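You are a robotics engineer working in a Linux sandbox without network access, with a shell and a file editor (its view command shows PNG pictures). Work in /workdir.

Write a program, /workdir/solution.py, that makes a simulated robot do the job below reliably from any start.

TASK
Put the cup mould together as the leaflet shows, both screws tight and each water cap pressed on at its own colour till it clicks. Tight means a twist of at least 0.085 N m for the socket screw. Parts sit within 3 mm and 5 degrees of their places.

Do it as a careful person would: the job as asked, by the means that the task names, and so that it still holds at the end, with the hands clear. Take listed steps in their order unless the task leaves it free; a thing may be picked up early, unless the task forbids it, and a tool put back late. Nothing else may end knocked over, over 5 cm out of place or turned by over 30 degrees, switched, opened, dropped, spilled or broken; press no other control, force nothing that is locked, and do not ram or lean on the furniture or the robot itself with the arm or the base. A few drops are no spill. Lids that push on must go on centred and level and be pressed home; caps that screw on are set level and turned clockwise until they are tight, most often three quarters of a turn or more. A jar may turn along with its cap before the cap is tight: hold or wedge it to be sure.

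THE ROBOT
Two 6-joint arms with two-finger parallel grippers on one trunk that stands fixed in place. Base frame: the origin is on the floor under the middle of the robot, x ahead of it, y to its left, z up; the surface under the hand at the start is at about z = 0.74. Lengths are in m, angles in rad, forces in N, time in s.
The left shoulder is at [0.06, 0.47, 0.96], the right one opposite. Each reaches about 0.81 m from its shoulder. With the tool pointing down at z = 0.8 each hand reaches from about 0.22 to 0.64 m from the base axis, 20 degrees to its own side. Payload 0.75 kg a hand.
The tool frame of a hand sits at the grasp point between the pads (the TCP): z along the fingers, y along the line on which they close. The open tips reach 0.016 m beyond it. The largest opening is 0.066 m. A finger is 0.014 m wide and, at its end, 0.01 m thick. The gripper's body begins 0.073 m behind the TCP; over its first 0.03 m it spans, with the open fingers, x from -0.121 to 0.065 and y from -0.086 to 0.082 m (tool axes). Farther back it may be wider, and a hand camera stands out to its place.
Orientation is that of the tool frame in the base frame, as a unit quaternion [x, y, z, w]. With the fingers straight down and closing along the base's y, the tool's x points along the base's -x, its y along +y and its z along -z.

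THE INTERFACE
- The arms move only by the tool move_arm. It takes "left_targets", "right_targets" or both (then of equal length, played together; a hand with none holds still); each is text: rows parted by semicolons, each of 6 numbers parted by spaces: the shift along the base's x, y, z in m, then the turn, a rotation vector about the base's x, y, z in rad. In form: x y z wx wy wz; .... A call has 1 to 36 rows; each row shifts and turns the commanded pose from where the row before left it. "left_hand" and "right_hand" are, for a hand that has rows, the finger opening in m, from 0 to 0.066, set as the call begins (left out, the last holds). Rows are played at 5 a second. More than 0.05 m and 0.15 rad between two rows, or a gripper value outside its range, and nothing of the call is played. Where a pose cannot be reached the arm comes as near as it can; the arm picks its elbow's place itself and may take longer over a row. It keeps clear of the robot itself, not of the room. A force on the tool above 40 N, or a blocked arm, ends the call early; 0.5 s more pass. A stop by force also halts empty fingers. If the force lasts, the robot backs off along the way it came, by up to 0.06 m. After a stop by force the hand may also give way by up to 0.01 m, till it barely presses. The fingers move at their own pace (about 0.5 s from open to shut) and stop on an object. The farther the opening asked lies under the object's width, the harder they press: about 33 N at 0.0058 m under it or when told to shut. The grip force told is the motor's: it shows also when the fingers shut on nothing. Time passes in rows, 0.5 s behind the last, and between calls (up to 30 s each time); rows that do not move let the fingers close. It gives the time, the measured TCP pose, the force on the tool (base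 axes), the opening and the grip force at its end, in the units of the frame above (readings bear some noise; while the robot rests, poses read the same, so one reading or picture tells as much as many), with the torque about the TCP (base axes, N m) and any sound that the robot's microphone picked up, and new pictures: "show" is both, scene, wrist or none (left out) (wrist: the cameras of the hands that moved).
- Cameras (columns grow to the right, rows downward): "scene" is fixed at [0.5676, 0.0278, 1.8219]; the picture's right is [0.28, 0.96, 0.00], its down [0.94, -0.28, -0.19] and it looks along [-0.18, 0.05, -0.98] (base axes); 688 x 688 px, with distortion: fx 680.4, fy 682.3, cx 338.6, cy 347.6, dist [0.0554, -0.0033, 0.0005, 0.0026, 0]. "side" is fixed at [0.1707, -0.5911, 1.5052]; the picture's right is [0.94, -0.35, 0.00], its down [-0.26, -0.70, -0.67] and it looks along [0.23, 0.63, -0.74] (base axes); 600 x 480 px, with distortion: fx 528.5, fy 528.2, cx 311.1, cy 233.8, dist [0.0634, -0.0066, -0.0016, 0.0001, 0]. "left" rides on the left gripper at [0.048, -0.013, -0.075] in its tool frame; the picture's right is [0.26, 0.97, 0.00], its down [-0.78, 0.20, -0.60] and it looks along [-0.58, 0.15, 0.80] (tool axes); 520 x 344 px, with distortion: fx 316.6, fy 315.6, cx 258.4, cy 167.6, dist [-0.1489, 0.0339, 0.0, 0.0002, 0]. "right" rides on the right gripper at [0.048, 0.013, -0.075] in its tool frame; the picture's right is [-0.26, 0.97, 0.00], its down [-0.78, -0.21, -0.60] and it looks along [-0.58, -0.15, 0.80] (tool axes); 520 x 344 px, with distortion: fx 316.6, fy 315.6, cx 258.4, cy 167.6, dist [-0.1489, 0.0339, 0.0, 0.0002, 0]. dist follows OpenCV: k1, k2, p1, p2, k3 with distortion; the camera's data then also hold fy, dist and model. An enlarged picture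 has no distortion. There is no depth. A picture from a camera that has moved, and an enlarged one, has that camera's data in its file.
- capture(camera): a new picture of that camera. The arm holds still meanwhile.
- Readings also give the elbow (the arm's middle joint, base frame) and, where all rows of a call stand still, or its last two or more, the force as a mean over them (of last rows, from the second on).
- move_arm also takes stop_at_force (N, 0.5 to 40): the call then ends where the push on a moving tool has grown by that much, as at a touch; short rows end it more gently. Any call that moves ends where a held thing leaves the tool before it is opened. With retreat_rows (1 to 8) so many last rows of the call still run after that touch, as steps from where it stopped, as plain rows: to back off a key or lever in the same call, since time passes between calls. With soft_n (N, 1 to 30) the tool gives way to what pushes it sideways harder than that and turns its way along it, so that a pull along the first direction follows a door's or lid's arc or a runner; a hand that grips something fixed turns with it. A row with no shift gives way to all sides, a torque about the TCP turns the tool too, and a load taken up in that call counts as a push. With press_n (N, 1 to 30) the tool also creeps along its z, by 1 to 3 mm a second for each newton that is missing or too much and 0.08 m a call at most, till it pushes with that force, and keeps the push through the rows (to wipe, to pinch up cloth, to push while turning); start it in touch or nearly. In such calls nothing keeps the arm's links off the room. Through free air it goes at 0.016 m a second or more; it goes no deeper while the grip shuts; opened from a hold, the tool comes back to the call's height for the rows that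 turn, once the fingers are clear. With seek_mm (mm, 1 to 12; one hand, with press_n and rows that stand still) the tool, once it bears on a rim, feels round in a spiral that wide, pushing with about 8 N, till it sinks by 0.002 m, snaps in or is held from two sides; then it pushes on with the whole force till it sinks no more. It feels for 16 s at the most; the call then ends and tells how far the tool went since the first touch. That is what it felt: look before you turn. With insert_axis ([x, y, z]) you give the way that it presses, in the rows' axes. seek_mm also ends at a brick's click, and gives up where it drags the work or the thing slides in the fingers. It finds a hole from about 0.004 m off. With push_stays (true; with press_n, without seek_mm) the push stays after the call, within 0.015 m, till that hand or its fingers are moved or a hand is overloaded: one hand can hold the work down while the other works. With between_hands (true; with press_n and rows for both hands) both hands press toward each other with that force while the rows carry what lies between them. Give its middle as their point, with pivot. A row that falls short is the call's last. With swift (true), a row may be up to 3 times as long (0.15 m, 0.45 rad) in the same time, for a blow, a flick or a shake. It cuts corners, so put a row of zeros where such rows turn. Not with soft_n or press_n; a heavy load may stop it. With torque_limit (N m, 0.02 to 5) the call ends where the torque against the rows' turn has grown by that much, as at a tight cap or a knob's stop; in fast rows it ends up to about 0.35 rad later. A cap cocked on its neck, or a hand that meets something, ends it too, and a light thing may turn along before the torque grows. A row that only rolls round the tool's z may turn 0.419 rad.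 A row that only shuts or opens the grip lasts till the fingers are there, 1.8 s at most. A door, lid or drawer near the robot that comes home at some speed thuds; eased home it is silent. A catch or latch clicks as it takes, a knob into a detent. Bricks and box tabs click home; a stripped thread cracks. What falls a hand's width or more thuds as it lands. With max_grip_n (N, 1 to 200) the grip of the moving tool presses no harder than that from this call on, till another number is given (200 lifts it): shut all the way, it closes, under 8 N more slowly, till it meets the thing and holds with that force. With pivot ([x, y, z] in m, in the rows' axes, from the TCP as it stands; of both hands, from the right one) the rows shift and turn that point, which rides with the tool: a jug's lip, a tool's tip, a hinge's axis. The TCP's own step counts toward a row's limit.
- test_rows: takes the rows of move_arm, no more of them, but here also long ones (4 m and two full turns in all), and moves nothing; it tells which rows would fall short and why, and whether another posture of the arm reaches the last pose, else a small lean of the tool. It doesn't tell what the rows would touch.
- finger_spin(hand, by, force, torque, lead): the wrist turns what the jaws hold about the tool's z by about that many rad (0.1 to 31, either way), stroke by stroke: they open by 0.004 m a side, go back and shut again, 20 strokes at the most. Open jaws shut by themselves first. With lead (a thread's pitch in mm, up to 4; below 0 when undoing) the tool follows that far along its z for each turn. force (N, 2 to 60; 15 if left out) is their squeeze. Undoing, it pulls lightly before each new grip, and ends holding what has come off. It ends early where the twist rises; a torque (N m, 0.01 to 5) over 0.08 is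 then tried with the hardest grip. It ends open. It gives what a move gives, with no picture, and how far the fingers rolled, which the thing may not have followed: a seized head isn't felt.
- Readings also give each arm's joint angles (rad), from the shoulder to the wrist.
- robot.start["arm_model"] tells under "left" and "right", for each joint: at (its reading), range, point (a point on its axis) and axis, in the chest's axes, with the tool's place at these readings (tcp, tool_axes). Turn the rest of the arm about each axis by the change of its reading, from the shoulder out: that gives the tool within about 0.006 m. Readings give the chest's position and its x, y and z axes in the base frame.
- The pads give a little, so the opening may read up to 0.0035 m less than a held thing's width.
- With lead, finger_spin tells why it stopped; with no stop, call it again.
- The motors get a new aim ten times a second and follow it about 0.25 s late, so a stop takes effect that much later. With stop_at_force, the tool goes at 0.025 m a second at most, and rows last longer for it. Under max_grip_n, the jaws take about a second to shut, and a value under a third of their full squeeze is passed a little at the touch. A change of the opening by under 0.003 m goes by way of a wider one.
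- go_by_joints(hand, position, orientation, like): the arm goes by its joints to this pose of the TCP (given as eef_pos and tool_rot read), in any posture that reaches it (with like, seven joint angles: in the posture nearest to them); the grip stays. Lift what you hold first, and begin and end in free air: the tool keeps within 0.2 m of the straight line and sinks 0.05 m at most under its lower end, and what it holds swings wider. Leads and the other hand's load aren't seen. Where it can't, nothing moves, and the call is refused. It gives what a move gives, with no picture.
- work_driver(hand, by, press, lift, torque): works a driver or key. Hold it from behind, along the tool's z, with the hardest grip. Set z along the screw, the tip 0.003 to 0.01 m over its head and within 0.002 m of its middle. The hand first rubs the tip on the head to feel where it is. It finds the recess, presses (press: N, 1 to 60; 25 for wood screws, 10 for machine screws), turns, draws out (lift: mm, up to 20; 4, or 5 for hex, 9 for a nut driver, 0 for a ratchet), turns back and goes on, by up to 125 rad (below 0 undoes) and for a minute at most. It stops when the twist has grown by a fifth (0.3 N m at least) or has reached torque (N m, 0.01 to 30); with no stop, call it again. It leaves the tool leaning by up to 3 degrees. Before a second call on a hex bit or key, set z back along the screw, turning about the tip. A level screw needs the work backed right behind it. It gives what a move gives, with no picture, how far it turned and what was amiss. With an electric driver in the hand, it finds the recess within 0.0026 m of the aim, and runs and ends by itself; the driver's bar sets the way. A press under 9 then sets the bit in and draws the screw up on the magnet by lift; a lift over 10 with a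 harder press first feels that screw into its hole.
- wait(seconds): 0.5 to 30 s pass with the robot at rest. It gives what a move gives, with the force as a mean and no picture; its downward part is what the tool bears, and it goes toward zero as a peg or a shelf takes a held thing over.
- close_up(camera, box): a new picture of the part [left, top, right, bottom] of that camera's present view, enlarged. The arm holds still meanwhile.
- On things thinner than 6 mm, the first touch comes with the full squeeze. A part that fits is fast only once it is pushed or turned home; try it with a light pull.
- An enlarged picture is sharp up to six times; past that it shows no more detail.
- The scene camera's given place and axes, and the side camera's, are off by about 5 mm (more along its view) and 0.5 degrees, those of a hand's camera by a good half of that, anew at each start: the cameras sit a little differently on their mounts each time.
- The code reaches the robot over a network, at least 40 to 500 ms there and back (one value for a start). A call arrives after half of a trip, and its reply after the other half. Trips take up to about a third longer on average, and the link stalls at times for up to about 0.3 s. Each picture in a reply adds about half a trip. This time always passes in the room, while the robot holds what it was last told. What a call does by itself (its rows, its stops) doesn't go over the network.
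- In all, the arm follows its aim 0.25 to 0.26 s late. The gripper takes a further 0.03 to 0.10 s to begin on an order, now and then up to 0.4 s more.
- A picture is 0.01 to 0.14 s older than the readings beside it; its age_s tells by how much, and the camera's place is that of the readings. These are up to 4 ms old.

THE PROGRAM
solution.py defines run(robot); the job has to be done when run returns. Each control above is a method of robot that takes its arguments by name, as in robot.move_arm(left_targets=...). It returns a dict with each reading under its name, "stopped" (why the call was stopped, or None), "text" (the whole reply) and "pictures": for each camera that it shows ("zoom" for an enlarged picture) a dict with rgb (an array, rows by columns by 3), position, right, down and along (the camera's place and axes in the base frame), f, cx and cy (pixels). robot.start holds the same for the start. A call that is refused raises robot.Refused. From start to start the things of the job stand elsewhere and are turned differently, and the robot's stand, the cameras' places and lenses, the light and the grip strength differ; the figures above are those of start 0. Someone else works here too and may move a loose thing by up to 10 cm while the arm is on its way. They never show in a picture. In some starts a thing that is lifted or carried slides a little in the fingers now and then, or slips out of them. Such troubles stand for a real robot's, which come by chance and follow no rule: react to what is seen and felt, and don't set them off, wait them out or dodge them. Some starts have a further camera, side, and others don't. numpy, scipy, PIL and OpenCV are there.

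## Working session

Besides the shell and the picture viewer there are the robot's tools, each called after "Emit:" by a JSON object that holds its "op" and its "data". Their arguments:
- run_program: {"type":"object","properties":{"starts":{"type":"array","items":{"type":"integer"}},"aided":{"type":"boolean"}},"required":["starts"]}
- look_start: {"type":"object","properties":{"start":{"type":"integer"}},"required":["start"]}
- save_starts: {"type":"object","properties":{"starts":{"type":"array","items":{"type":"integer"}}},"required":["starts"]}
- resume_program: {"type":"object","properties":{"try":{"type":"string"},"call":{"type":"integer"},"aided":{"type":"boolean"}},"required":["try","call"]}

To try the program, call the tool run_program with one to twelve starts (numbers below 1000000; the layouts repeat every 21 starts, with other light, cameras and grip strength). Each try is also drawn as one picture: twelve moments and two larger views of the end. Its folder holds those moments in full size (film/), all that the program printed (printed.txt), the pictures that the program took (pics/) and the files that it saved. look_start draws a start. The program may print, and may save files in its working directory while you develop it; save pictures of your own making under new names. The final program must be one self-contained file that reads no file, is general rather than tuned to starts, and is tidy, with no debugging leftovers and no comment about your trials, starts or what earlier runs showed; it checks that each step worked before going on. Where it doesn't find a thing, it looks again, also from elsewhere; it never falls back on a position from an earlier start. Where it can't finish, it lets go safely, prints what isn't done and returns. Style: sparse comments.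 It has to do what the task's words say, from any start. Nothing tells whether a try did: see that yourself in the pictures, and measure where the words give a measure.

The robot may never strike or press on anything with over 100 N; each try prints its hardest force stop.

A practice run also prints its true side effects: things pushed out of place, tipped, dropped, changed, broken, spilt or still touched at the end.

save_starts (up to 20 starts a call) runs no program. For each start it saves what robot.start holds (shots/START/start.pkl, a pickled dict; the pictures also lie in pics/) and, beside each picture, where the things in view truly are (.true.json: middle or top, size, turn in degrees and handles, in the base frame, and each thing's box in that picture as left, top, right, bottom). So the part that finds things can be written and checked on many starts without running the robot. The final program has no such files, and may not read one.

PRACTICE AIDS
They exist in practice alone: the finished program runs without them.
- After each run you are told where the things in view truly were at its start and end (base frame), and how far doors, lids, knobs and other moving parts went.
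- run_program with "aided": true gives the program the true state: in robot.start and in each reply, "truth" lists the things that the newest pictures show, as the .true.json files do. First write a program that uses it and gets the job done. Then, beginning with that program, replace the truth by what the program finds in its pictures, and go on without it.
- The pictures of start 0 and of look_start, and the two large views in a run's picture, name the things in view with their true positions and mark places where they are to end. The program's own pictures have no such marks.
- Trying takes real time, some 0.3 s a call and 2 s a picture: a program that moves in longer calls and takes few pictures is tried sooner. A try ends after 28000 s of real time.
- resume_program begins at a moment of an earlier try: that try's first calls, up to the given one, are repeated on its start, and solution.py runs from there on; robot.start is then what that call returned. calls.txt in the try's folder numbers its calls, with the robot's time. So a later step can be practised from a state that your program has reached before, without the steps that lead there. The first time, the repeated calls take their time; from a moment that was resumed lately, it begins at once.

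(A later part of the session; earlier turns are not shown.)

```bash
cd /workdir && cat src/arm.py
```

```text
OPEN = 0.066
PINCH = np.array([0.0041, 0, 0.0125])
TRAVEL = TABLE + 0.185
REACH = 0.596
LOWEST = np.array([-3.0, -1.6, 0.48, -3.0, 0.22, -3.0])
HIGHEST = np.array([3.0, 1.21, 3.0, 3.0, 2.15, 3.0])
BAND = np.array([1.8, 12.5, 6.5, 2.2, 2.8, 3.0]) * 1e-3
GIVE = np.array([0, 2.1, 1.9, 14, 7.7, 0]) * 1e-3
JERK = np.array([0.8, 2.0, 2.2, 0.9, 1.7, 1.0]) * 1e-3
TICK = 1.534e-3
LOCAL = np.array([0.0005] * 3 + [0.0012] * 3)
ERRORS = np.r_[0.02, 0.012, 0.012, 0.06, 0.04, 0.04, [0.007] * 3, [0.002] * 3, LOCAL]


class Trouble(Exception):
    """A step did not work."""


def lever(r):
    """Carries a small motion, shift and turn, over to a point r away."""
    return np.block([[np.eye(3), np.cross(np.eye(3), r).T], [np.zeros((3, 3)), np.eye(3)]])


def raised(T, height):
    return pose(p=height * UP) @ T


def backed(T, distance):
    return T @ pose(p=-distance * UP)


def spaced(length):
    return np.linspace(0, length, 1 + int(np.ceil(length / 0.015)))


def straight(A, B, step):
    x = small_motion(B @ inv(A), A[:3, 3])
    n = 1 + int(max(np.linalg.norm(x[:3]) / step, np.linalg.norm(x[3:]) / 0.11))
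    return [motion(x * k / n, A[:3, 3]) @ A for k in range(1, n + 1)]


class Arm:
    """One arm. It learns its joints' friction from the readings, and where the hand truly is from pictures."""

    def __init__(self, robot, side):
        self.robot, self.side, self.reading = robot, side, robot.start
        self.load = self.hold = self.grip = self.shown = None
        self.push, self.opening, self.retreat, self.clicks, self.mishaps = 0.0, OPEN, (0, 0), 0, Counter()
        self.aim = fk(side, self.q + 0.7 * self.sag(self.q))
        self.band = BAND.copy()
        self.friction_cov = np.array([np.diag([0.004, b / 5]) ** 2 for b in BAND])
        self.errors, self.cov = np.zeros(18), np.diag(ERRORS ** 2)
        told = pose(Rotation.from_quat(self.read("tool_rot")).as_matrix(), self.read("eef_pos"))
        self.mount = inv(told) @ View(robot.start["pictures"][side]).T

    def read(self, name):
        return self.reading[f"{self.side}_{name}"]

    @property
    def q(self):
        return np.delete(self.read("joint angles"), 2) * JOINT_SIGN[self.side]

    @property
    def width(self):
        return self.read("gripper_width")

    def holds(self, kind):
        return self.load is not None and self.load.kind == kind

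    def sag(self, q):
        """How far each joint's aim must lead to bear the weight of the arm and its load, and to push down."""
        T, points, axes = chain(self.side, q)
        load = (MASS.get(self.load.kind, 0) if self.load else 0) - self.push / 9.81
        masses = ((0.8, points[1:3].mean(0), 1), (0.7, points[2:4].mean(0), 2), (1.2, apply(T, -0.12 * UP), 5),
                  (load, apply(T, PINCH), 5))
        return GIVE * sum(9.81 * m * (np.cross(at - points, UP) * axes).sum(1) * (np.arange(6) <= last)
                          for m, at, last in masses)

    def tool(self, q=None):
        e = self.errors
        T = motion(e[6:12], SHOULDER[self.side]) @ fk(self.side, (self.q if q is None else q) + e[:6])
        return motion(e[12:], T[:3, 3]) @ T

    def held(self):
        return self.tool() @ self.grip

    def nominal(self, T):
        T = T.copy()
        T[..., :3, 3] -= self.errors[12:15]
        T[..., :3, :3] = rot(-self.errors[15:]) @ T[..., :3, :3]
        return inv(motion(self.errors[6:12], SHOULDER[self.side])) @ T

    def joints(self, T):
        return ik(self.side, self.nominal(T)) - self.errors[:6]

    def reaches(self, T):
        q = self.joints(T)
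        near = np.linalg.norm([wrist(self.side, T)[..., :2], T[..., :2, 3] - SHOULDER[self.side][:2]], axis=-1).min(0) < 0.2
        near |= (T[..., 0, 3] < 0.24) & (T[..., 2, 3] < 0.9)
        return ((q > LOWEST) & (q < HIGHEST)).all(-1) & (q[..., 2] + self.errors[2] > LOWEST[2]) & ~near

    def slopes(self, q, point):
        """How the hand moves at the point with each of the hidden errors."""
        to_point = lever(point - fk(self.side, q)[:3, 3])
        return np.hstack([to_point @ jacobian(self.side, q), lever(point - SHOULDER[self.side]), to_point])

    def learn(self, q, point, x, C):
        """Takes in that the hand was seen x, with covariance C, away from where it was thought to be."""
        H = self.slopes(q, point)
        gain = self.cov @ H.T @ np.linalg.inv(H @ self.cov @ H.T + C)
        self.errors = self.errors + gain @ x
        self.cov = self.cov - gain @ H @ self.cov

    def forget(self, before, after):
        keep = np.r_[np.ones(12), np.full(6, np.exp(-np.linalg.norm(after - before) / 0.5))]
        self.errors, self.cov = self.errors * keep, self.cov * np.outer(keep, keep)
        J = jacobian(self.side, after) * (after != before) * 0.3 * TICK
        self.cov[12:, 12:] += np.diag((1 - keep[12:] ** 2) * LOCAL ** 2) + J @ J.T

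    def call(self, control, **arguments):
        before = self.q
        self.reading = control(**arguments)
        self.clicks += bool(re.search("heard.*(click|snap)", self.reading["text"]))
        self.forget(before, self.q)

    def lose_aim(self):
        """A stop sets the aim to the measured pose, from which the arm sinks as far as friction lets it."""
        self.push = 0.0
        sag = self.sag(self.q)
        self.aim = fk(self.side, self.q + sag - np.clip(sag, -self.band, self.band))
        self.friction_cov[:, 0, 0] = (2 * BAND + 0.005) ** 2

    def play(self, aims, opening=None, **options):
        rows = []
        for T in aims:
            x = small_motion(T @ inv(self.aim), self.aim[:3, 3])
            n = 1 + int(max(np.linalg.norm(x[:3]) / 0.049, np.linalg.norm(x[3:]) / 0.148))
            rows += [" ".join(f"{v:.7f}" for v in x / n)] * n
            self.aim = T
        if opening is not None:
            options[f"{self.side}_hand"] = float(np.clip(opening, 0, OPEN))
        for i in range(0, len(rows), 36):
            self.call(self.robot.move_arm, **{f"{self.side}_targets": ";".join(rows[i:i + 36])}, **options)
            if self.reading["stopped"] or "out of reach" in self.reading["text"]:
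                self.lose_aim()
                raise Trouble(f"the {self.side} arm was stopped: {self.reading['stopped'] or 'out of reach'}")

    def follow(self, path, opening=None, free=True, push=0.0, **options):
        """Goes through these joint angles, each joint's aim leading by what its friction takes, and eases to rest."""
        start = last = self.q
        aims = [ik(self.side, self.aim)]
        command, way = aims[0] - self.sag(start), np.zeros(6)
        self.push = push
        for q in path:
            moves = np.abs(q - last) > 0.3 * TICK
            way = np.where(moves, np.sign(q - last), way)
            last = np.where(moves, q, last)
            command = np.where(moves, q + way * self.band, command)
            aims.append(command + self.sag(last))
        while np.abs(aims[-1] - aims[-2]).max() > 0.004:
            aims.insert(-1, (aims[-1] + aims[-2]) / 2)
        self.play([fk(self.side, q) for q in aims[1:] + aims[-1:]], opening, **options)
        LOG.append((self.side, free, start, last, way, command, self.q, self.band.copy(), len(path)))  #D
        if free and not push:
            self.learn_friction(command - self.q - way * self.band, way, np.linalg.norm(last - start))

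    def learn_friction(self, misses, way, distance):
        command = ik(self.side, self.aim)
        for j, P in enumerate(self.friction_cov):
            P += np.diag([0.003, 0.05 * BAND[j]]) ** 2 * (0.01 + min(distance, 1.5))
            if way[j]:
                h = np.array([1, way[j]])
                gain = P @ h / (h @ P @ h + JERK[j] ** 2)
                command[j] -= gain[0] * misses[j]
                self.band[j] = np.clip(self.band[j] + gain[1] * misses[j], 0.5 * BAND[j], 1.7 * BAND[j])
                P -= np.outer(gain, h @ P)
        self.aim = fk(self.side, command)

    def go(self, poses, opening=None, free=True, **options):
        self.follow([self.joints(T) for T in poses], opening, free, **options)

    def line(self, T, step=0.02, opening=None, free=True, **options):
        self.go(straight(self.tool(), T, step), opening, free, **options)

    def rub(self, point, push, radius, shift=np.zeros(3)):
        """Pushes down while the point slides by shift and circles. Shoulder and elbow keep their aims."""
        joints = [0, 3, 4, 5]
        J = self.slopes(self.q, point)[:, joints] * np.array([1, 1, 0.3, 0.05, 0.05, 0.08])[:, None]
        steps = np.zeros((6, 3))
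        steps[joints] = np.linalg.pinv(J)[:, :3]
        sizes = np.r_[0, 0, 0.5, [1] * 9, 0.5, 0] if radius else np.zeros(3)
        places = [shift * min(1, k / 3) + radius * size * rz(k * np.pi / 4)[:, 0] for k, size in enumerate(sizes)]
        self.follow([self.q + steps @ p for p in places], free=False, push=push)

    def slant(self, point):
        """How the point moves, for each unit that it rises, when the shoulder alone moves."""
        way = self.slopes(self.q, point)[:3, 1]
        return way / way[2]

    def dip(self, point, depth):
        """Lowers the point by the shoulder alone, so that the other joints add no scatter."""
        step = -depth / self.slopes(self.q, point)[2, 1] * np.eye(6)[1]
        self.follow([self.q + k * step for k in (0.5, 1)], free=False)

    def relax(self, opening=None):
        self.push = 0.0
        self.play([fk(self.side, self.q + self.sag(self.q))] * 2, opening)

    def set_fingers(self, opening, **options):
        self.play([self.aim] * 2, opening, **options)

    def settle(self, T, point, slack, tries=10):
        """Brings the hand to T, within slack at the point, by as few joints as will do: each adds its own scatter."""
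        for attempt in range(tries + 1):
            error = small_motion(T @ inv(self.tool()), point) / slack
            if np.linalg.norm(error) < 1 or attempt == tries:
                return attempt
            J = self.slopes(self.q, point)[:, :6] / slack[:, None]
            options = []
            for joints in (list(c) for n in range(1, 7) for c in combinations(range(6), n)):
                step = np.zeros(6)
                step[joints] = np.linalg.lstsq(J[:, joints], error, rcond=None)[0]
                options.append((((error - J @ step) ** 2).sum() + ((J * JERK)[:, joints] ** 2).sum(), step))
            self.follow([self.q + min(options, key=first)[1]])

    def polar(self, T):
        """The wrist's bearing and distance from the shoulder, the tool's height, its heading off that bearing, its lean."""
        x, y, _ = wrist(self.side, T)
        bearing, heading = np.arctan2(y, x), np.arctan2(-T[0, 1], T[1, 1])
        lean = np.arctan2(T[:3, 2] @ rz(heading)[:, 0], -T[2, 2])
        return np.array([bearing, np.hypot(x, y), T[2, 3], wrap(heading - bearing), lean])

    def from_polar(self, c):
        R = tool_rot(c[0] + c[3], c[4])
        return pose(R, [*(SHOULDER[self.side] + c[1] * rz(c[0])[:, 0] + HAND * R[:, 2])[:2], c[2]])

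    def ascent(self, T, height):
        """Poses from T straight up by height, drawn in where that is out of reach."""
        poses = np.array([raised(T, z) for z in spaced(max(height, 0))])
        W = wrist(self.side, self.nominal(poses))
        out, most = np.hypot(W[:, 0], W[:, 1]), np.clip(np.linalg.norm(W[0]), REACH, REACH + 0.002)
        poses[:, :2, 3] -= W[:, :2] * np.maximum(1 - np.sqrt(most ** 2 - W[:, 2] ** 2) / out, 0)[:, None]
        return list(poses)

    def way_up(self, T, lift=0.0, back=0.0):
        """Poses from T up by lift, back along the fingers, and on up to travelling height."""
        way = self.ascent(T, lift)
        way += [backed(way[-1], d) for d in spaced(back)[1:]]
        return way + self.ascent(way[-1], TRAVEL + 0.035 * self.holds("key") - way[-1][2, 3])[1:]

    def sweep(self, *stations):
        poses = []
        for a, b in zip(stations, stations[1:]):
            d = np.abs(b - a)
            n = 1 + int(max(np.hypot(0.7 * d[0], np.hypot(d[1], d[2])) / 0.04, (d[0] + d[3] + d[4]) / 0.13))
            poses += [self.from_polar(a + (b - a) * k / n) for k in range(1, n + 1)]
        return poses

    def folded(self, bearing):
        """A resting pose near the shoulder; the bearing counts outward."""
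        bearing *= np.sign(SHOULDER[self.side][1])
        return pose(tool_rot(bearing), SHOULDER[self.side] + rz(bearing) @ (0.26, 0, 0.02))

    def shadow(self, T, eye):
        """The share of the table that the arm, with its hand at T, hides from the eye."""
        joints = chain(self.side, ik(self.side, T))[1]
        P = np.vstack([np.linspace(a, b, 8) for a, b in zip(joints[1:4], [*joints[2:4], T[:3, 3]])])
        rays = grid((X, 0.24, 0.02), (Y, 0.5, 0.02)) + (0.48, 0, TABLE) - eye
        misses = np.linalg.norm(np.cross(rays[:, None], P - eye), axis=2).min(1) / np.linalg.norm(rays, axis=1)
        return np.mean(misses < 0.07)

    def view(self):
        view = View(self.robot.capture(camera=self.side)["pictures"][self.side])
        view.q, view.told = self.q, view.T
        view.T = self.tool() @ self.mount
        snapshot(self)  #D
        return view

    def enlarge(self, view, point, width):
        """An enlarged picture, about that wide at the point, of the view just taken."""
        extent = np.array([view.w, view.h]) * np.clip(width / pixel_size(view, point) / view.w, 1 / 6, 1)
        corner = np.clip(view.project(point) - extent / 2, 0, (view.w, view.h) - extent)
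        box = [int(b) for b in (*corner, *(corner + extent))]
        near = View(self.robot.close_up(camera=self.side, box=box)["pictures"]["zoom"])
        near.T = view.T @ inv(view.told) @ near.T
        return near

    def own_fingers(self, q=None):
        return fingers(self.width, 1.0), self.tool(q)

    def calibrate_mount(self, views):
        """Finds where the camera truly sits on the hand from the open fingers in its pictures."""
        shape, here = fingers(self.width), np.eye(4)
        shifts, found = grid(*[(e, 0.011, 0.001) for e in np.eye(3)]), []
        for view in views:
            view.T = self.mount
        E = outline(views[0], shape, here)
        start = shifts[sum(shift_scores(view, E, here, shifts, 3) for view in views).argmax()]
        for view in views:
            D = align(view, [(shape, here)], [], self.mount[:3, 3], [0.003] * 3 + [0.005] * 3, start=np.r_[start, 0, 0, 0])[0]
            found.append(small_motion(D, self.mount[:3, 3]))
        self.mount = inv(motion(np.median(found, 0), self.mount[:3, 3])) @ self.mount

    def lost_load(self):
        return self.width < self.hold.width - 0.0055

    def feel_load(self):
        if self.lost_load():
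            raise Trouble(f"the {self.load.kind} has slipped from the fingers")

    def check_grip(self, view):
        """Measures how the part sits in the fingers; if it shows worse than before, it may have slid."""
        self.feel_load()
        thing, tool = self.load, self.tool()
        held, pinch, across = tool @ self.grip, apply(tool, PINCH), tool[:3, 1]
        up = held[:3, 2]
        ahead = np.cross(across, up)
        shifts = [0.0008 * ahead, 0.0001 * across, 0.0006 * up]
        turns = [0.002 * ahead, 0.015 * across, (1e-6 if thing.round else 0.003) * up]
        spread = np.array([np.r_[s, 0, 0, 0] for s in shifts] + [np.r_[0, 0, 0, t] for t in turns]).T

        def fit(reaches, rise=0.0, tilt=0.0):
            T = motion(np.r_[rise * up, tilt * across], pinch) @ held
            D, share, _ = align(view, [(thing.solids, T)], [self.own_fingers()], pinch, spread, reaches, spacing=2.0)
            return share, D @ T

        share, T = fit((3, 2, 2))
        if share < min(self.shown - 0.06, 0.8) or share < 0.55:
            starts = [(rise, 0) for rise in np.arange(0.006, -0.02, -0.003)] + [(0, tilt) for tilt in (-0.14, -0.07, 0.07, 0.14)]
            other = max((fit((8, 6, 4, 3, 2, 2), *start) for start in starts), key=first)
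            log("   wide", round(share, 2), round(other[0], 2), (small_motion(other[1] @ inv(held), pinch) * 1e3).round(1))  #D
            if other[0] > share + 0.06:
                share, T = other
        thing.T, self.grip, self.shown = T, inv(tool) @ T, share
        x = small_motion(inv(self.first_grip) @ self.grip, np.zeros(3))  #D
        log("   in hand", round(share, 2), (x[:3] * 1e3).round(2), np.degrees(x[3:]).round(2))  #D

    def locate(self, view, bodies, hiding=(), doubt=0.0):
        """Finds the hand from where known things show in its picture; doubt is how well they are known."""
        view.T = self.tool(view.q) @ self.mount
        eye, hiding = view.T[:3, 3], [self.own_fingers(view.q), *hiding]
        E = scene_outline(view, bodies, hiding, 7)
        if len(E) < 40:
            return 0.0
        H = self.slopes(view.q, eye)
        prior = 4 * H @ self.cov @ H.T + np.diag([(doubt + 0.0004) ** 2] * 3 + [0.001 ** 2] * 3)
        shift, turn = (np.sqrt(np.trace(prior[k, k]) / 3) for k in (slice(3), slice(3, 6)))
        reach = min(0.04, 1.5 * (shift + 0.2 * turn))
        start, reaches = np.zeros(6), (8, 6, 4, 3, 2, 2)
        if reach > 0.005:
            right, down, along = view.T[:3, :3].T
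            shifts = grid((right, reach, 0.003), (down, reach, 0.003), (along, reach / 2, 0.007))
            fits = []
            for spin in grid((along, min(0.11, 1.5 * turn), 0.035)):
                scores = shift_scores(view, E, motion(np.r_[0, 0, 0, spin], eye), shifts, 6)
                fits.append((scores.max(), np.r_[shifts[scores.argmax()], spin]))
            start, reaches = max(fits, key=first)[1], (14, 12, 10, *reaches)
            prior += np.diag([0.003 ** 2] * 3 + [0.015 ** 2] * 3)
        D, share, C = align(view, bodies, hiding, eye, np.linalg.cholesky(prior), reaches, start)
        x = small_motion(inv(D), eye)
        log("   locate", len(E), round(share, 2), (small_motion(inv(D), self.tool(view.q)[:3, 3]) * 1e3).round(1), round(reach * 1e3, 1))  #D
        if share > 0.55:
            self.learn(view.q, eye, x, C + np.diag([doubt ** 2 + 1e-9] * 3 + [(2 * doubt) ** 2 + 1e-8] * 3))
            view.T = self.tool(view.q) @ self.mount
        return share
```

```bash
cd /workdir && cat src/plan.py src/order.py
```

```text
# For each kind: its width where it is held, the heights over its foot at which the fingertips may end,
# and the top of the band on which they bear (mm).
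HOLD = {"core": (30, [22.5], 30), "ring": (38, [2.5], 9), "pillar": (12, [29, 41], 68), "stripper": (52, [2.5], 10),
        "cavity": (52, [12, 16], 28), "insert": (18, [29.8], 38), "runner": (52, [3], 14), "screw": (10, [16, 18.5], 23.5),
        "bush": (24, [15.5], 24.3), "collar": (48, [2.8], 10.8), "red cap": (22, [6], 17.5), "blue cap": (22, [6], 17.5),
        "head": (10, [18.7], 23.5)}
# A plate can also be held by the web between its two big holes.
WEB = {"stripper": 21.4, "cavity": 22.6, "runner": 41.7}
PAD = np.array([(-6.1, 0, 0), (-0.9, 0, 15.3), (9.1, 0, 15.3), (12.1, 0, 0)]) * MM
LEANS = np.radians([0, 8, 15, 22, 29, 36, 41, 46, 50, 54])
LOOK_BACK = 0.055


def block_points(*sections, step):
    """Points on the skin of a body given by its sections, (y, x0, x1, z0, z1) in mm."""
    sections, P = np.array(sections, float), []
    ys = np.linspace(*sections[[0, -1], 0], 2 + int(np.ptp(sections[:, 0]) / step))
    for y in ys:
        x0, x1, z0, z1 = (np.interp(y, sections[:, 0], c) for c in sections.T[1:])
        xs, zs = (np.linspace(a, b, 2 + int((b - a) / step)) for a, b in ((x0, x1), (z0, z1)))
        P += [(x, y, z) for x in xs for z in zs if x in (x0, x1) or z in (z0, z1) or y in ys[[0, -1]]]
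    return np.array(P) * MM


@lru_cache
def hand_points(side, opening, step=7):
    """Points on the hand's skin, in the tool frame: rail, camera, bracket with its strut, wrist and fingers."""
    camera = 13 if side == "right" else -13
    P = [block_points((-84, -21, 21, -104, -75), (-25, -32, 32, -104, -75), (25, -32, 32, -104, -75),
                      (84, -21, 21, -104, -75), step=step),
         block_points((camera - 12, 32, 66, -99, -74), (camera + 12, 32, 66, -99, -74), step=step),
         block_points((-28, -120, -56, -138, -95), (28, -120, -56, -138, -95), step=1.5 * step),
         block_points((-15, -56, -32, -120, -95), (15, -56, -32, -120, -95), step=step),
         block_points((-33, -36, 36, -235, -104), (33, -36, 36, -235, -104), step=2 * step)]
    sections = np.array([(15.3, -0.9, 9.1, 0, 2.5), (-38, -19, 20, 4.5, 25), (-50, -28, 29, 6, 25), (-75, -24, 24, 6, 26)])
    for z in np.r_[15.3:-8:-0.4 * step, -10:-75:-step]:
        x0, x1, y0, y1 = (np.interp(-z, -sections[:, 0], c) for c in sections.T[1:])
        P.append(np.array([(x, s * (opening / MM / 2 + y), z) for x in np.linspace(x0, x1, 4) for y in (y0, y1)
                           for s in (1, -1)]) * MM)
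    return np.vstack(P)


Hold = namedtuple("Hold", "cost lean tool width openings")


def holds(kind):
    """The ways to hold a part, each with the tool's pose in the part's frame."""
    width, heights, top = HOLD[kind]
    plate = kind in PLATES
    styles = [(0.5 * k, 0, width, height, (14, 9, 6), LEANS) for k, height in enumerate(heights)]
    if plate:
        styles.append((30, np.pi / 2, WEB[kind], top - 7, (10,), LEANS[:5]))
    out = []
    for cost, heading, width, height, margins, leans in styles:
        for lean, shift in product(leans, (0,) if plate else (0, -0.002, 0.002, -0.0035, 0.0035)):
            R = tool_rot(0, lean)
            T = pose(R, [shift - R[0] @ PINCH, 0, height * MM - (PAD @ R[2]).min()])
            x, _, z = apply(T, PAD[::-1]).T
            bearing = top * MM - np.interp(0, np.maximum.accumulate(x), z)
            if bearing > 0.0028:
                out.append(Hold(cost + 5 * lean ** 2 + (shift / 0.0022) ** 2 + (0.004 / bearing) ** 2, lean,
                                pose(rz(heading)) @ T, width * MM, [(width + m) * MM for m in margins]))
    return out


def hold_at(cost, lean, x, z, width):
    R = tool_rot(0, lean)
    return Hold(cost, lean, pose(R, np.array([x, 0, z]) * MM - R @ PINCH), width * MM, [(width + m) * MM for m in (14, 9, 6)])


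def side_holds(kind):
    """The ways to hold a part from its side, so as to lay it down anew."""
    width, heights, top = HOLD[kind]
    return [hold_at(5 * (lean - np.pi / 2) ** 2, side * lean, -side * shift, (heights[-1] + top) / 2, width)
            for lean, side, shift in product(np.radians(np.arange(60, 145, 12)), (1, -1), (0, 2))]


HOLDS = {kind: holds(kind) for kind in HOLD}
HOLDS["key"] = [hold_at(5 * lean ** 2, lean, 1.5, KEY - 10, 16) for lean in np.radians(np.arange(0, 67, 6))]
END_HOLDS = [hold_at(0, lean, -27, KEY - 10, 16) for lean in np.radians([48, 54, 60])]


def yaw_of(T):
    return np.arctan2(T[1, 0], T[0, 0])


def upright(yaw, foot):
    return pose(rz(yaw), foot)


CELL, FAR, UNIT = 0.003, 0.018, 0.00015
CORNER, CELLS = np.array([0.1, -0.75, TABLE - 0.006]), (270, 500, 92)


def in_units(gaps):
    return (np.clip(gaps, -FAR, FAR) / UNIT).round().astype(np.int8)


@lru_cache(60)
def imprint(solid, place):
    T = np.reshape(place, (4, 4))
    P = apply(T, solid.skin)
    lo, hi = (np.clip((p - CORNER) / CELL, 0, CELLS).astype(int) for p in (P.min(0) - FAR, P.max(0) + FAR + CELL))
    box = tuple(map(slice, lo, hi))
    cells = CORNER + CELL * np.mgrid[box].reshape(3, -1).T
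    return box, in_units(solid.gap(apply(inv(T), cells)).reshape(hi - lo))


class Room:
    """How far each place over the table lies from the nearest thing, up to FAR."""

    def __init__(self, bodies):
        self.bodies = bodies
        self.field = np.empty(CELLS, np.int8)
        self.field[:] = in_units(CORNER[2] - TABLE + CELL * np.arange(CELLS[2]))
        for solids, T in bodies:
            for box, gaps in (imprint(s, tuple(T.flat)) for s in solids):
                np.minimum(self.field[box], gaps, out=self.field[box])

    def gap(self, P):
        return UNIT * map_coordinates(self.field, np.moveaxis((P - CORNER) / CELL, -1, 0), float, order=1, mode="nearest")

    def rise(self, kind, foot):
        """How far a part must be lifted to pass over what stands near it."""
        reach = np.linalg.norm(SHAPES[kind][0].hi[:2]) + 0.03
        P = np.vstack([apply(T, s.skin) for solids, T in self.bodies for s in solids if solids is not SHAPES["leaflet"]])
        return max(P[np.hypot(*(P - foot)[:, :2].T) < reach, 2].max(initial=0) + 0.01 - foot[2], 0.025)


# `turn` is about the part's own axis. The empty hand comes or goes by `back` along its fingers;
# `way` is the lift and the way back with the part.
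Stance = namedtuple("Stance", "cost turn opening back way")
Plan = namedtuple("Plan", "cost arm hold take put")
NO_STANCE = Stance(np.inf, np.eye(4), OPEN, 0, (0, 0))
NO_PLAN = Plan(np.inf, None, None, None, None)
LOW_WAYS = [(0.005, 0.06), (0.02, 0.06), (0.005, 0.1), (0.02, 0.1), (0.005, 0.14)]


def strain(arm, poses):
    """A cost for an elbow that is nearly straight and a wrist that is little bent or far rolled."""
    q = arm.joints(poses)
    cost = (np.maximum(0.95 - q[..., 2], 0) / 0.3) ** 2 + (np.maximum(0.55 - q[..., 4], 0) / 0.2) ** 2 + q[..., 5] ** 2 / 3
    return np.where(arm.reaches(poses), cost, np.inf)


def crowding(room, P):
    """A cost for how near points come to things or, less so, to the table; infinite where they touch."""
    height, gaps = P[..., 2] - TABLE, room.gap(P)
    table = np.where(gaps > height - 0.0002, 0.003, 0)
    nearest = (gaps + table).min(-1)
    cost = np.maximum(0.01 / np.maximum(nearest + 0.001, 1e-4) - 0.6, 0) ** 2
    return np.where((nearest > 0.0004) & (height.min(-1) > 0.0012), cost, np.inf)


def good_enough(choices, rate):
    """The cost and the best of the choices, which are rated in turn till one is good; later ones cost more."""
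    best = (np.inf, choices[0])
    for k, choice in enumerate(choices):
        if best[0] > 1.5 * k + 0.5 or k == 0:
            best = min(best, (rate(choice) + 1.5 * k, choice), key=first)
    return best


def turns(kind, T, mould):
    """The turns about a part's own axis that make no matter, with a cost for each."""
    if kind == "key":
        offs = np.radians(np.tile(np.arange(-21, 22, 7), 2))
        return offs + np.repeat([0, np.pi], 7), 20 * offs ** 2
    if kind in PLATES or abs(T[2, 2]) < 0.9:
        return np.array([0, np.pi]), 0
    return yaw_of(mould) - yaw_of(T) + np.radians(np.arange(0, 360, 7.5)), 0


class Stances:
    """The ways for one hand to take a part from T, or to put it there."""

    def __init__(self, room, arm, kind, T, taking, holds=None):
        self.room, self.arm, self.kind, self.holds, self.known = room, arm, kind, holds or HOLDS[kind], {}
        rise = room.rise(kind, T[:3, 3])
        self.ways = [(rise, 0.0)] + (LOW_WAYS if taking else [])
        angles, extra = turns(kind, T, room.bodies[0][1])
        self.turns = np.array([pose(rz(a)) for a in angles])
        tools = T @ self.turns @ np.array([h.tool for h in self.holds])[:, None]
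        costs = strain(arm, np.array([tools, raised(tools, 0.025 if taking else rise), backed(tools, LOOK_BACK)])).max(0) + extra
        costs += [[3 * arm.mishaps[kind, hold.lean]] for hold in self.holds]
        high = tools.copy()
        high[..., 2, 3] = TRAVEL + 0.03
        costs[(arm.joints(high)[..., 4] < LOWEST[4]) | (tools[..., 2, 2] > -0.38)] = np.inf
        self.tools, self.costs, self.bounds = tools, costs, costs.copy()
        for h, hold in enumerate(self.holds):
            fit = costs[h] < np.inf
            if fit.any():
                P = apply_each(tools[h, fit], hand_points(arm.side, hold.openings[-1], 30))
                self.bounds[h, fit] += crowding(room, P)

    def best(self, h):
        """The best stance with hold h."""
        if h not in self.known:
            best = NO_STANCE
            for y in np.argsort(self.bounds[h])[:12]:
                if self.bounds[h, y] < best.cost - 0.5:
                    best = min(best, self.closely(h, y, best.cost - self.costs[h, y]), key=first)
            self.known[h] = best
        return self.known[h]

    def least(self):
        """The cost of the best hold and stance."""
        costs, best = np.array([hold.cost for hold in self.holds]), np.inf
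        bounds = costs + self.bounds.min(1)
        for h in np.argsort(bounds):
            if bounds[h] < 0.8 * best - 1:
                best = min(best, costs[h] + self.best(h).cost)
        return best

    def rate(self, poses, P):
        poses = np.array(poses)
        return crowding(self.room, apply_each(poses, P).reshape(-1, 3)) if self.arm.reaches(poses).all() else np.inf

    def closely(self, h, y, limit):
        arm, hold, tool = self.arm, self.holds[h], self.tools[h, y]
        skin = apply(inv(hold.tool), np.vstack([s.skin for s in SHAPES[self.kind]]))

        def loaded(way):
            poses = arm.way_up(tool, *way)
            free = len(spaced(way[0])) - 1
            part = self.room.gap(apply_each(np.array(poses[free:]), skin)).min()
            return self.rate(poses[1:], hand_points(arm.side, hold.width)) if part > 0.0025 else np.inf

        near = [backed(tool, d) for d in (0, 0.012, 0.03)]
        cost, opening = good_enough(hold.openings, lambda o: self.rate(near, hand_points(arm.side, o)))
        if cost >= limit:
            return NO_STANCE
        far, back = good_enough((LOOK_BACK, 0.1, 0.14),
                                lambda d: self.rate(arm.way_up(tool, 0, d)[3:], hand_points(arm.side, opening)))
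        if far >= limit:
            return NO_STANCE
        out, way = good_enough(self.ways, loaded)
        return Stance(self.costs[h, y] + max(cost, far, out), self.turns[y], opening, back, way)


def carry(takes, puts, best=NO_PLAN):
    """The best plan that joins the two, if it beats the one given."""
    bounds = np.array([hold.cost for hold in takes.holds]) + takes.bounds.min(1) + 1.5 * puts.bounds.min(1)
    for h in np.argsort(bounds):
        if bounds[h] < 0.85 * best.cost - 0.5 and takes.best(h).cost < np.inf:
            hold, take, put = takes.holds[h], takes.best(h), puts.best(h)
            best = min(best, Plan(hold.cost + take.cost + 1.5 * put.cost, takes.arm, hold, take, put), key=first)
    return best


def stroke(room, arm, hold, foot, step, least, most):
    """The cost and the falling headings of the best stroke about the upright through foot; its sizes are in degrees."""
    yaws, best = np.radians(np.arange(360, -360, -step)), (np.inf, None)
    tools = np.array([upright(yaw, foot) for yaw in yaws]) @ hold.tool
    strains = strain(arm, np.array([tools, raised(tools, 0.02)])).max(0)
    fit = strains < 4
    if fit.any():
        P = hand_points(arm.side, hold.openings[0], 14)
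        fit[fit] = room.gap(apply_each(tools[fit], P[P[:, 2] < 0])).min(1) > 0.005
    for n in range(round(least / step), round(most / step) + 1, 2):
        for i in np.flatnonzero(np.convolve(fit, np.ones(n + 1), "valid") > n):
            best = min(best, (hold.cost + 300 / (n * step) + strains[i:i + n + 1].mean(), yaws[i:i + n + 1]), key=first)
    return best


# In the leaflet's order: the part, its places (mm, the mould's axes), the height of its foot there,
# and the height at which it meets a rim on the way down.
Step = namedtuple("Step", "kind places foot rim")
STEPS = [Step("core", [(30, 0), (-30, 0)], 12, 32),
         Step("ring", [(30, 0), (-30, 0)], 32, 54),
         Step("pillar", [(72, 0), (-72, 0)], 12, 32),
         Step("stripper", [(0, 0)], 32, 82),
         Step("cavity", [(0, 0)], 42, 82),
         Step("insert", [(30, 0), (-30, 0)], 42, 70),
         Step("runner", [(0, 0)], 70, 82),
         Step("screw", [(57, 17), (-57, -17)], 70, 84),
         Step("bush", [(0, 0)], 70.5, 84),
         Step("collar", [(0, 0)], 84, 96),
         Step("red cap", [(112, -36)], 12, 28),
         Step("blue cap", [(-112, -36)], 12, 28)]
STAGE = {step.kind: k for k, step in enumerate(STEPS)}
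SCREW_HOME, SCREW = 0.066, 0.024
DETOUR = 30
Move = namedtuple("Move", "thing plan goal final")


class Planner:
    """Chooses the next move: a part into the mould, or to a handier spot on the table."""

    def __init__(self, world, arms):
        self.world, self.arms, self.times, self.laid = world, arms, {}, []
        feet = np.vstack([apply(t.T, s.skin) for t in world.things if t.kind != "leaflet" for s in t.solids])
        self.table = ConvexHull(feet[:, :2]).equations

    def waiting(self, kind=None):
        return [t for t in self.world.things if t.loose and not t.placed and kind in (None, t.kind)]

    def goals(self, kind):
        """The places for this kind that are still empty."""
        step, side = STEPS[STAGE[kind]], (self.world.red_side if "cap" in kind else 1, 1)
        goals = [self.world.one("base").T @ pose(p=np.r_[np.multiply(place, side), step.foot] * MM) for place in step.places]
        filled = [t.T[:2, 3] for t in self.world.things if t.placed and t.kind == kind]
        return [G for G in goals if all(np.linalg.norm(p - G[:2, 3]) > 0.01 for p in filled)]

    def foreseen(self, stage, *but):
        """The bodies as they will stand when that step begins."""
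        stay = [t.body for t in self.world.things if t not in but and (t.placed or STAGE.get(t.kind, stage) >= stage)]
        return stay + [(SHAPES[step.kind], G) for step in STEPS[:stage] for G in self.goals(step.kind)]

    def stances(self, bodies, kind, T, taking):
        room = Room(bodies)
        return [Stances(room, arm, kind, T, taking) for arm in self.arms]

    def take_cost(self, thing, bodies):
        return min(s.least() for s in self.stances(bodies, thing.kind, thing.T, True))

    def time_for(self, thing, stage):
        """The step at which the part is best picked up: the growing mould may bar the way to it later."""
        if thing not in self.times:
            own = STAGE[thing.kind]
            costs = {own: self.take_cost(thing, self.foreseen(own, thing))}
            if costs[own] > DETOUR:
                for k in range(own - 1, stage - 1, -1):
                    costs[k] = DETOUR + self.take_cost(thing, self.foreseen(k, thing))
            self.times[thing] = min(costs, key=costs.get)
            log("   time for", thing.kind, {k: round(c) if c < 1e9 else c for k, c in costs.items()}) if len(costs) > 1 else 0  #D
        return self.times[thing]

    def direct(self, thing, goal, bodies):
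        """The best plan to carry the part to its goal, and the cost of doing so directly or by a detour."""
        takes, puts = self.stances(bodies, thing.kind, thing.T, True), self.stances(bodies, thing.kind, goal, False)
        plan = NO_PLAN
        for pair in zip(takes, puts):
            plan = carry(*pair, plan)
        if plan.cost < DETOUR:
            return plan, plan.cost
        return plan, min(plan.cost, DETOUR + min(s.least() for s in takes) + 1.5 * min(s.least() for s in puts))

    def spots(self, kind, bodies, arms, distance=0.54):
        """Free places on the table, those first that are roomy and handy for these arms."""
        if kind == "key":
            return [upright(yaw, p) for p in self.world.rack_holes() for yaw in np.arange(6) * np.pi / 6]
        points = np.array([(x, y, TABLE) for x in np.arange(*AREA[:, 0], 0.02) for y in np.arange(*AREA[:, 1], 0.02)])
        yaws = np.radians(np.arange(0, 180, 30)) if kind in PLATES else [0]
        poses = np.array([upright(yaw, p) for p in points for yaw in yaws])
        skin = SHAPES[kind][0].skin
        P = apply_each(poses, skin[::1 + len(skin) // 60])
        inside = np.all([(P[..., :2] @ side[:2]).max(1) < -side[2] for side in self.table], 0)
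        poses, clear = poses[inside], gap(P[inside], bodies, 0.08).min(1)
        costs = ((0.08 - clear) / 0.025) ** 2
        for arm in arms:
            d = (poses[:, :3, 3] - SHOULDER[arm.side]) * (1, 1, 0)
            costs += ((np.linalg.norm(d, axis=1) - distance) / 0.09) ** 2
            if kind in PLATES:
                costs += 2 * (1 - ((d * poses[:, :3, 0]).sum(1) ** 2 / (d * d).sum(1)))
        out = []
        for T in poses[np.argsort(costs)][clear[np.argsort(costs)] > 0.012]:
            if all(np.linalg.norm((T - U)[:3, 3]) > 0.035 or abs(wrap(yaw_of(T) - yaw_of(U))) > 0.6 for U in out):
                out.append(T)
                if len(out) == 12:
                    break
        return out

    def detour(self, thing, goal):
        """The best move to a spot from which the part can be taken to its goal when its time comes."""
        kind, best, least = thing.kind, None, np.inf
        now, then = self.world.bodies(thing), self.foreseen(STAGE[kind], thing)
        room, later = Room(now), Room(then)
        for takes, puts in product(self.stances(now, kind, thing.T, True), self.stances(then, kind, goal, False)):
            bound = takes.least() + 1.5 * puts.least()
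            for spot in self.spots(kind, now, (takes.arm, puts.arm)) if bound < least else ():
                if bound + 4 < least:
                    plan = carry(takes, Stances(room, takes.arm, kind, spot, False))
                    if plan.cost < least:
                        cost = plan.cost + carry(Stances(later, puts.arm, kind, spot, True), puts).cost
                        if cost < least:
                            best, least = Move(thing, plan, spot, False), cost
        return best

    def turn_round(self, thing):
        """A move that lays a fallen part down so that it can be stood up."""
        kind, bodies, best, least = thing.kind, self.world.bodies(thing), None, np.inf
        room, holds = Room(bodies), side_holds(kind)
        lying = max(SHAPES[kind][0].rests(), key=lambda T: T[2, 2])
        for arm in self.arms:
            takes = Stances(room, arm, kind, thing.T, True, holds)
            bound = takes.least()
            for spot, yaw in product(self.spots(kind, bodies, [arm], 0.42), np.arange(8) * np.pi / 4):
                if bound + 12 < least:
                    T = spot @ pose(rz(yaw)) @ lying
                    then = Stances(room, arm, kind, T, True).least()
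                    if bound + then < least:
                        plan = carry(takes, Stances(room, arm, kind, T, False, holds))
                        if plan.cost + then < least:
                            best, least = Move(thing, plan, T, False), plan.cost + then
        return best

    def aside(self, thing):
        moves = (self.detour(thing, goal) for goal in self.goals(thing.kind))
        return next((move for move in moves if move), None)

    def next_move(self, stage):
        kind = STEPS[stage].kind
        for thing in self.waiting():
            if thing.kind != kind and self.time_for(thing, stage) <= stage:
                self.times[thing] = STAGE[thing.kind]
                move = self.aside(thing)
                if move:
                    return move
        things, goals, options = self.waiting(kind), self.goals(kind), []
        for (i, thing), (j, goal) in product(enumerate(things), enumerate(goals)):
            plan, cost = self.direct(thing, goal, self.world.bodies(thing))
            then = 0
            if cost < np.inf and len(things) == len(goals) == 2:
                then = self.direct(things[1 - i], goals[1 - j], [*self.world.bodies(*things), (thing.solids, goal)])[1]
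            options.append((cost + min(then, 500), cost, Move(thing, plan, goal, True)))
        for _, cost, move in sorted(options, key=first):
            if move.thing.fallen and cost > 2 * DETOUR and move.thing not in self.laid:
                self.laid.append(move.thing)
                move = self.turn_round(move.thing) or move
                if not move.final:
                    return move
            detour = self.detour(move.thing, move.goal) if cost < move.plan.cost else None
            if detour or move.plan.cost < np.inf:
                return detour or move
        for thing, other in product(things, self.waiting()):
            if 0 < np.linalg.norm(other.middle - thing.middle) < 0.15:
                move = self.take_cost(thing, self.world.bodies(thing, other)) < np.inf and self.aside(other)
                if move:
                    return move
        raise Trouble(f"no way to reach the {kind}" if things else f"the {kind} is not in sight")

    def refuge(self, arm):
        """A stance and a spot for setting down what the hand holds."""
        kind, bodies = arm.load.kind, self.world.bodies(arm.load)
        room, found = Room(bodies), []
        rest = np.eye(4) if abs(arm.hold.lean) < 1 else max(SHAPES[kind][0].rests(), key=lambda T: T[2, 2])
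        for k, spot in enumerate(self.spots(kind, bodies, [arm])):
            stance = Stances(room, arm, kind, spot @ rest, False, [arm.hold]).best(0)
            found.append((stance.cost + 0.3 * k, stance, spot @ rest))
        if not found or min(found, key=first)[0] == np.inf:
            raise Trouble(f"no room to set the {kind} down")
        return min(found, key=first)[1:]

    def strokes(self, screw):
        """The arm, hold and falling headings that give the longest stroke with a good bite on the screw's head."""
        room, foot = Room(self.world.bodies(screw)), [*screw.T[:2, 3], TABLE + SCREW_HOME]
        found = [(*stroke(room, arm, hold, foot, 7.5, 45, 180), arm, hold) for arm, hold in product(self.arms, HOLDS["head"])]
        cost, yaws, arm, hold = min(found, key=first)
        if cost == np.inf:
            raise Trouble("no way to turn the screw")
        return arm, hold, yaws

    def key_stroke(self, arm, hold, screw):
        room = Room(self.world.bodies(self.world.one("key")))
        return stroke(room, arm, hold, [*screw.T[:2, 3], TABLE + SCREW_HOME + SCREW], 2.5, 70, 110)

    def key_plans(self, screws):
        """The plan to take the key from its holder and, if the other hand must work it, the plan to take it over."""
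        key, best = self.world.one("key"), (np.inf,)
        room = Room(self.world.bodies(key))
        for arm, other in (self.arms, self.arms[::-1]):
            takes = Stances(room, arm, "key", key.T, True)
            ends = Stances(room, other, "key", key.T, True, END_HOLDS)
            for h, hold in enumerate(takes.holds):
                cost = sum(self.key_stroke(arm, hold, screw)[0] for screw in screws)
                if cost < best[0]:
                    take = takes.best(h)
                    best = min(best, (cost + take.cost, Plan(0, arm, hold, take, take), None), key=first)
                for e, end in enumerate(END_HOLDS):
                    fetch = ends.best(e)
                    if hold.lean + end.lean > 1.75 and cost + fetch.cost + DETOUR < best[0]:
                        best = (cost + fetch.cost + DETOUR, Plan(0, other, end, fetch, fetch), (arm, hold))
        if best[0] == np.inf:
            raise Trouble("no way to work the key")
        return best[1:]

    def meeting(self, giver, taker, hold):
        """The key's pose, in the giver's terms, in which the two hands meet at most ease."""
        heading, height = -np.sign(SHOULDER[giver.side][1]) * np.pi / 2, TRAVEL + 0.036 - giver.hold.tool[2, 3]
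        places = grid((X, 0.1, 0.025), (Y, 0.1, 0.025)) + (0.38, 0, height)
        poses = np.array([upright(heading + turn, p) for p in places for turn in (-0.3, -0.15, 0, 0.15, 0.3)])
        tools = ((giver, poses @ giver.hold.tool), (taker, poses @ HALF_TURN @ hold.tool))
        return poses[sum(strain(arm, T) + strain(arm, backed(T, LOOK_BACK)) for arm, T in tools).argmin()]
```

```bash
cd /workdir && cat src/fitter.py
```

```text
PECKS = 24
COARSE = np.array([0.002, 0.002, 0.001, 0.03, 0.03, 0.03])
SNUG = np.array([0.001, 0.001, 0.0008, 0.02, 0.02, 0.03])
FINE = np.array([0.0005, 0.0005, 0.0015, 0.012, 0.012, 0.05])


class Fitter(Scout):
    """Takes things up and puts them in their places."""

    wanted = None

    def take(self, thing, plan):
        arm, kind, hold, stance = plan.arm, thing.kind, plan.hold, plan.take
        turn, giver = stance.turn, self.other(arm)

        def part():
            return thing.T @ turn

        self.travel(arm, arm.way_up(backed(part() @ hold.tool, LOOK_BACK), 0, stance.back - LOOK_BACK), stance.opening)
        arm.opening, arm.retreat = stance.opening, (0, stance.back - LOOK_BACK)
        self.look_at(arm, thing)
        arm.line(backed(part() @ hold.tool, 0.02), 0.012)
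        arm.retreat = (0, stance.back - 0.02)
        self.look_at(arm, thing, 6)
        tool = part() @ hold.tool
        arm.retreat = (0, stance.back)
        arm.line(backed(tool, 0.003), 0.005)
        n = arm.settle(tool, apply(tool, PINCH), COARSE if hold.width > 0.015 and stance.cost < 5 else SNUG)
        log("   at grasp", n, (small_motion(arm.tool() @ inv(tool), apply(tool, PINCH)) * 1e3).round(1))  #D
        arm.relax(0)
        log("   gripped", arm.width, arm.read("gripper_force"), (small_motion(arm.tool() @ inv(tool), apply(tool, PINCH)) * 1e3).round(1))  #D
        if not -0.0045 < arm.width - hold.width < 0.002:
            raise Trouble(f"the fingers missed the {kind}")
        grip = pose(inv(hold.tool)[:3, :3], (inv(arm.tool()) @ part())[:3, 3] * (1, 0, 1))
        arm.load, arm.hold, arm.grip, arm.retreat, arm.shown = thing, hold, grip, stance.way, 1.0
        arm.first_grip = grip  #D
        if giver.load is thing:
            self.let_go(giver, stance, arm.held())
            self.withdraw(giver)
        self.withdraw(arm)
        log("   lifted", arm.width, arm.read("contact_force"))  #D
        arm.check_grip(arm.view())

    def withdraw(self, arm):
        """Leaves by the way that was planned, gently at first."""
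        way = arm.way_up(arm.tool(), *arm.retreat)
        if len(way) > 1:
            gentle = [T for A, B in zip(way, way[1:3]) for T in straight(A, B, 0.005)]
            arm.go(gentle + way[3:], free=False)
        arm.retreat = (0, 0)

    def off(self, arm, goal):  #D
        x = small_motion(inv(goal) @ arm.held(), np.zeros(3))  #D
        return np.r_[x[:3] * 1e3, np.degrees(x[3:])].round(2)  #D

    def let_go(self, arm, stance, T):
        arm.load.T, arm.load, arm.retreat = T, None, (0, stance.back)
        arm.relax()
        arm.set_fingers(stance.opening)
        arm.line(backed(arm.tool(), 0.04), 0.008, free=False)
        arm.retreat = (0, stance.back - 0.04)

    def stand(self, arm, stance, spot):
        """Sets the part down on the table."""
        thing, T = arm.load, spot @ stance.turn

        def height():
            return (arm.held() - T)[2, 3]

        def look():
            view = arm.view()
            arm.check_grip(view)
            arm.locate(view, self.world.bodies(thing, self.world.one("leaflet")), [thing.body], doubt=0.001)

        self.travel(arm, arm.way_up(raised(T, 0.016) @ inv(arm.grip)))
        look()
        for _ in range(4):
            arm.settle(raised(T, 0.004) @ inv(arm.grip), T[:3, 3], np.array([0.003, 0.003, 0.0015, 0.012, 0.012, 0.05]))
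            T[:2, 3] = arm.held()[:2, 3]
            for _ in range(4):
                if height() > 0.0004:
                    arm.line(raised(arm.tool(), -0.0003 - height()), 0.002, free=False)
                    log("   lowered", self.off(arm, T), arm.read("contact_force"))  #D
            look()
            log("   standing", self.off(arm, T))  #D
            if height() < 0.002 and (thing.fallen or arm.held()[2, 2] > np.cos(0.04)):
                break
        x = small_motion(arm.held() @ inv(T), T[:3, 3]) * (1, 1, 0, 0, 0, 1)
        self.let_go(arm, stance, motion(x, T[:3, 3]) @ T)
        self.look_at(arm, thing)
        self.withdraw(arm)

    def aim_at(self, arm, mouth, slack, tries=4):
        """Holds the load over the mouth, on the line along which the shoulder will lower it."""
        point = mouth[:3, 3]
        for height in (0.003, None):
            height = height or max(arm.held()[2, 3] - point[2], 0.001)
            arm.settle(pose(p=height * arm.slant(point)) @ mouth @ inv(arm.grip), point, slack, tries)
        log("   ready", self.off(arm, mouth), (((arm.held()[:3, 3] - point) - arm.slant(point) * (arm.held()[2, 3] - point[2]))[:2] * 1e3).round(2))  #D

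    def lower(self, arm, seat):
        """Lowers the load toward its seat for as long as it goes."""
        before = np.inf
        while 0.001 < (arm.held() - seat)[2, 3] < before - 0.003:
            before = (arm.held() - seat)[2, 3]
            arm.line(raised(seat, max(before - 0.011, 0)) @ inv(arm.grip), 0.003, free=False)
            log("   down", self.off(arm, seat), arm.read("contact_force"))  #D

    def peck(self, arm, target, mouth, then):
        """Sets the tip of a thin thing on the mouth of its hole again and again, till it sinks in.

        The other hand watches, keeping clear of the poses that the thing is then to take."""
        point, unseen = mouth[:3, 3], 0
        arm.line(raised(mouth, 0.009) @ inv(arm.grip), 0.005)
        posts = self.posts(arm, point, [T @ inv(arm.grip) for T in then])
        self.watch(arm, target, point, posts)
        log("   hovering", self.off(arm, mouth))  #D
        for attempt in range(PECKS):
            self.aim_at(arm, mouth, FINE * (0.8, 0.8, 0.7, 1.5, 1.5, 0.6))
            arm.dip(point, arm.held()[2, 3] - point[2] + 0.003)
            log("   dipped", self.off(arm, mouth), arm.read("contact_force"))  #D
            unseen = 0 if self.watch(arm, target, point, posts) else unseen + 1
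            x, y, z = arm.held()[:3, 3] - point
            log("   pecked", self.off(arm, mouth))  #D
            if not unseen and z < -0.0016 and np.hypot(x, y) < (0.0035 if z < -0.004 else 0.002):
                log("NOTE pecks", arm.load.kind, target.kind, attempt + 1)  #D
                return
            for _ in range(3):
                if arm.held()[2, 3] < point[2] + 0.0012:
                    arm.dip(point, arm.held()[2, 3] - point[2] - 0.003)
            if unseen > 2:
                break
        raise Trouble(f"the {arm.load.kind} does not go into its hole")

    def fit(self, arm, stance, goal):
        """Puts the part into the mould: it is rubbed round the rim till it sinks, and then pressed home."""
        thing, base = arm.load, self.world.one("base")
        step, plate, cap = STEPS[STAGE[thing.kind]], thing.kind in PLATES, "cap" in thing.kind
        rim = (step.rim - step.foot) * MM
        host = base if plate or cap else self.world.top()
        half_turns = round((yaw_of(host.T) - yaw_of(base.T)) / np.pi)
        level = upright(yaw_of(base.T) + np.pi * half_turns, [*base.T[:2, 3], host.T[2, 3]])
        place = inv(level) @ goal @ stance.turn
        slack = FINE * (1, 1, 1, 1, 1, 0.12) * 1.5 if plate else FINE
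        clicks = arm.clicks

        def seat(height=0.0):
            return raised(host.T @ place, height)

        def off():
            return (arm.held() - seat())[:3, 3]

        def height():
            return off()[2] + 0.05 * plate * abs(arm.held()[2, 0])

        def rub_in():
            anew = True
            for attempt in range(12):
                if anew:
                    arm.line(seat(rim + 0.005) @ inv(arm.grip), 0.005, free=attempt == 0)
                    self.sight(arm)
                    log("   hover", self.off(arm, seat()))  #D
                    self.aim_at(arm, seat(rim), slack, 3)
                    arm.dip(seat(rim)[:3, 3], off()[2] - rim + 0.0005)
                    log("   touch", self.off(arm, seat()), arm.read("contact_force"))  #D
                arm.rub(arm.held()[:3, 3], 6 + attempt % 3, 0.001 + 0.0004 * min(attempt, 6), -off() * (1, 1, 0))
                log("   rubbed", self.off(arm, seat()), arm.read("contact_force"))  #D
                self.sight(arm)
                log("   now at", self.off(arm, seat()))  #D
                if height() < rim - 0.004 and np.hypot(*off()[:2]) < 0.007:
                    log("NOTE slow fit", thing.kind, attempt) if attempt > 2 else 0  #D
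                    return
                anew = attempt % 3 == 2 or arm.held()[2, 2] < np.cos(0.035)
            raise Trouble(f"the {thing.kind} does not go in")

        def press_home():
            for push in (6, 10, 14, 18, 22, 26) if cap else (6, 9, 12):
                self.lower(arm, seat())
                arm.rub(arm.held()[:3, 3], push, 0.00017 * min(push - 6, 6), -off() * (1, 1, 0) * (push > 6))
                log("   pressed", push, self.off(arm, seat()), arm.read("contact_force"))  #D
                self.sight(arm)
                log("   sits", self.off(arm, seat()))  #D
                if arm.clicks > clicks if cap else height() < 0.0015 + 0.0001 * (push - 6):
                    return True
                if cap and push > 6 and height() > 0.0035:
                    break
            return False

        self.travel(arm, arm.way_up(seat(max(stance.way[0], rim + 0.014)) @ inv(arm.grip)))
        self.sight(arm)
        arm.retreat, home = (stance.way[0], 0), False
        try:
            if thing.kind == "screw":
                self.peck(arm, host, seat(rim), [seat()])
                self.lower(arm, seat(0.001))
                self.park(self.other(arm))
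            else:
                for _ in range(5 if cap else 1):
                    if not home:
                        rub_in()
                        home = press_home()
        except Trouble:
            if not arm.lost_load():
                raise
        self.let_go(arm, stance, arm.held())
        self.confirm(arm, thing, seat(), home)
        self.withdraw(arm)

    def confirm(self, arm, thing, seat, pressed):
        """Checks in a picture that the part which was let go sits in its place."""
        view = self.sight(arm, thing)
        others, fits = [*self.world.bodies(thing), arm.own_fingers()], []
        for T in (seat,) if pressed else (seat, raised(seat, (thing.T - seat)[2, 3]), thing.T):
            D, share, _ = align(view, [(thing.solids, T)], others, T[:3, 3], [0.0005, 0.0005, 0.004, 0.01, 0.01, 0.005],
                                (12, 8, 6, 4, 3, 2, 2))
            fits.append((share, D @ T))
        share, T = max(fits, key=first)
        log("   placed", thing.kind, pressed, round(share, 2), (small_motion(T @ inv(seat), seat[:3, 3]) * 1e3).round(1))  #D
        if share < (0.3 if pressed else 0.42):
            raise Trouble(f"the {thing.kind} is not in its place")
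        x, y, z = (T - seat)[:3, 3]
        thing.placed = pressed or "cap" not in thing.kind and max(np.hypot(x, y), z) < 0.0022
        thing.T, self.wanted = seat if thing.placed else T, None
        if not thing.placed:
            raise Trouble(f"the {thing.kind} does not go home")
```

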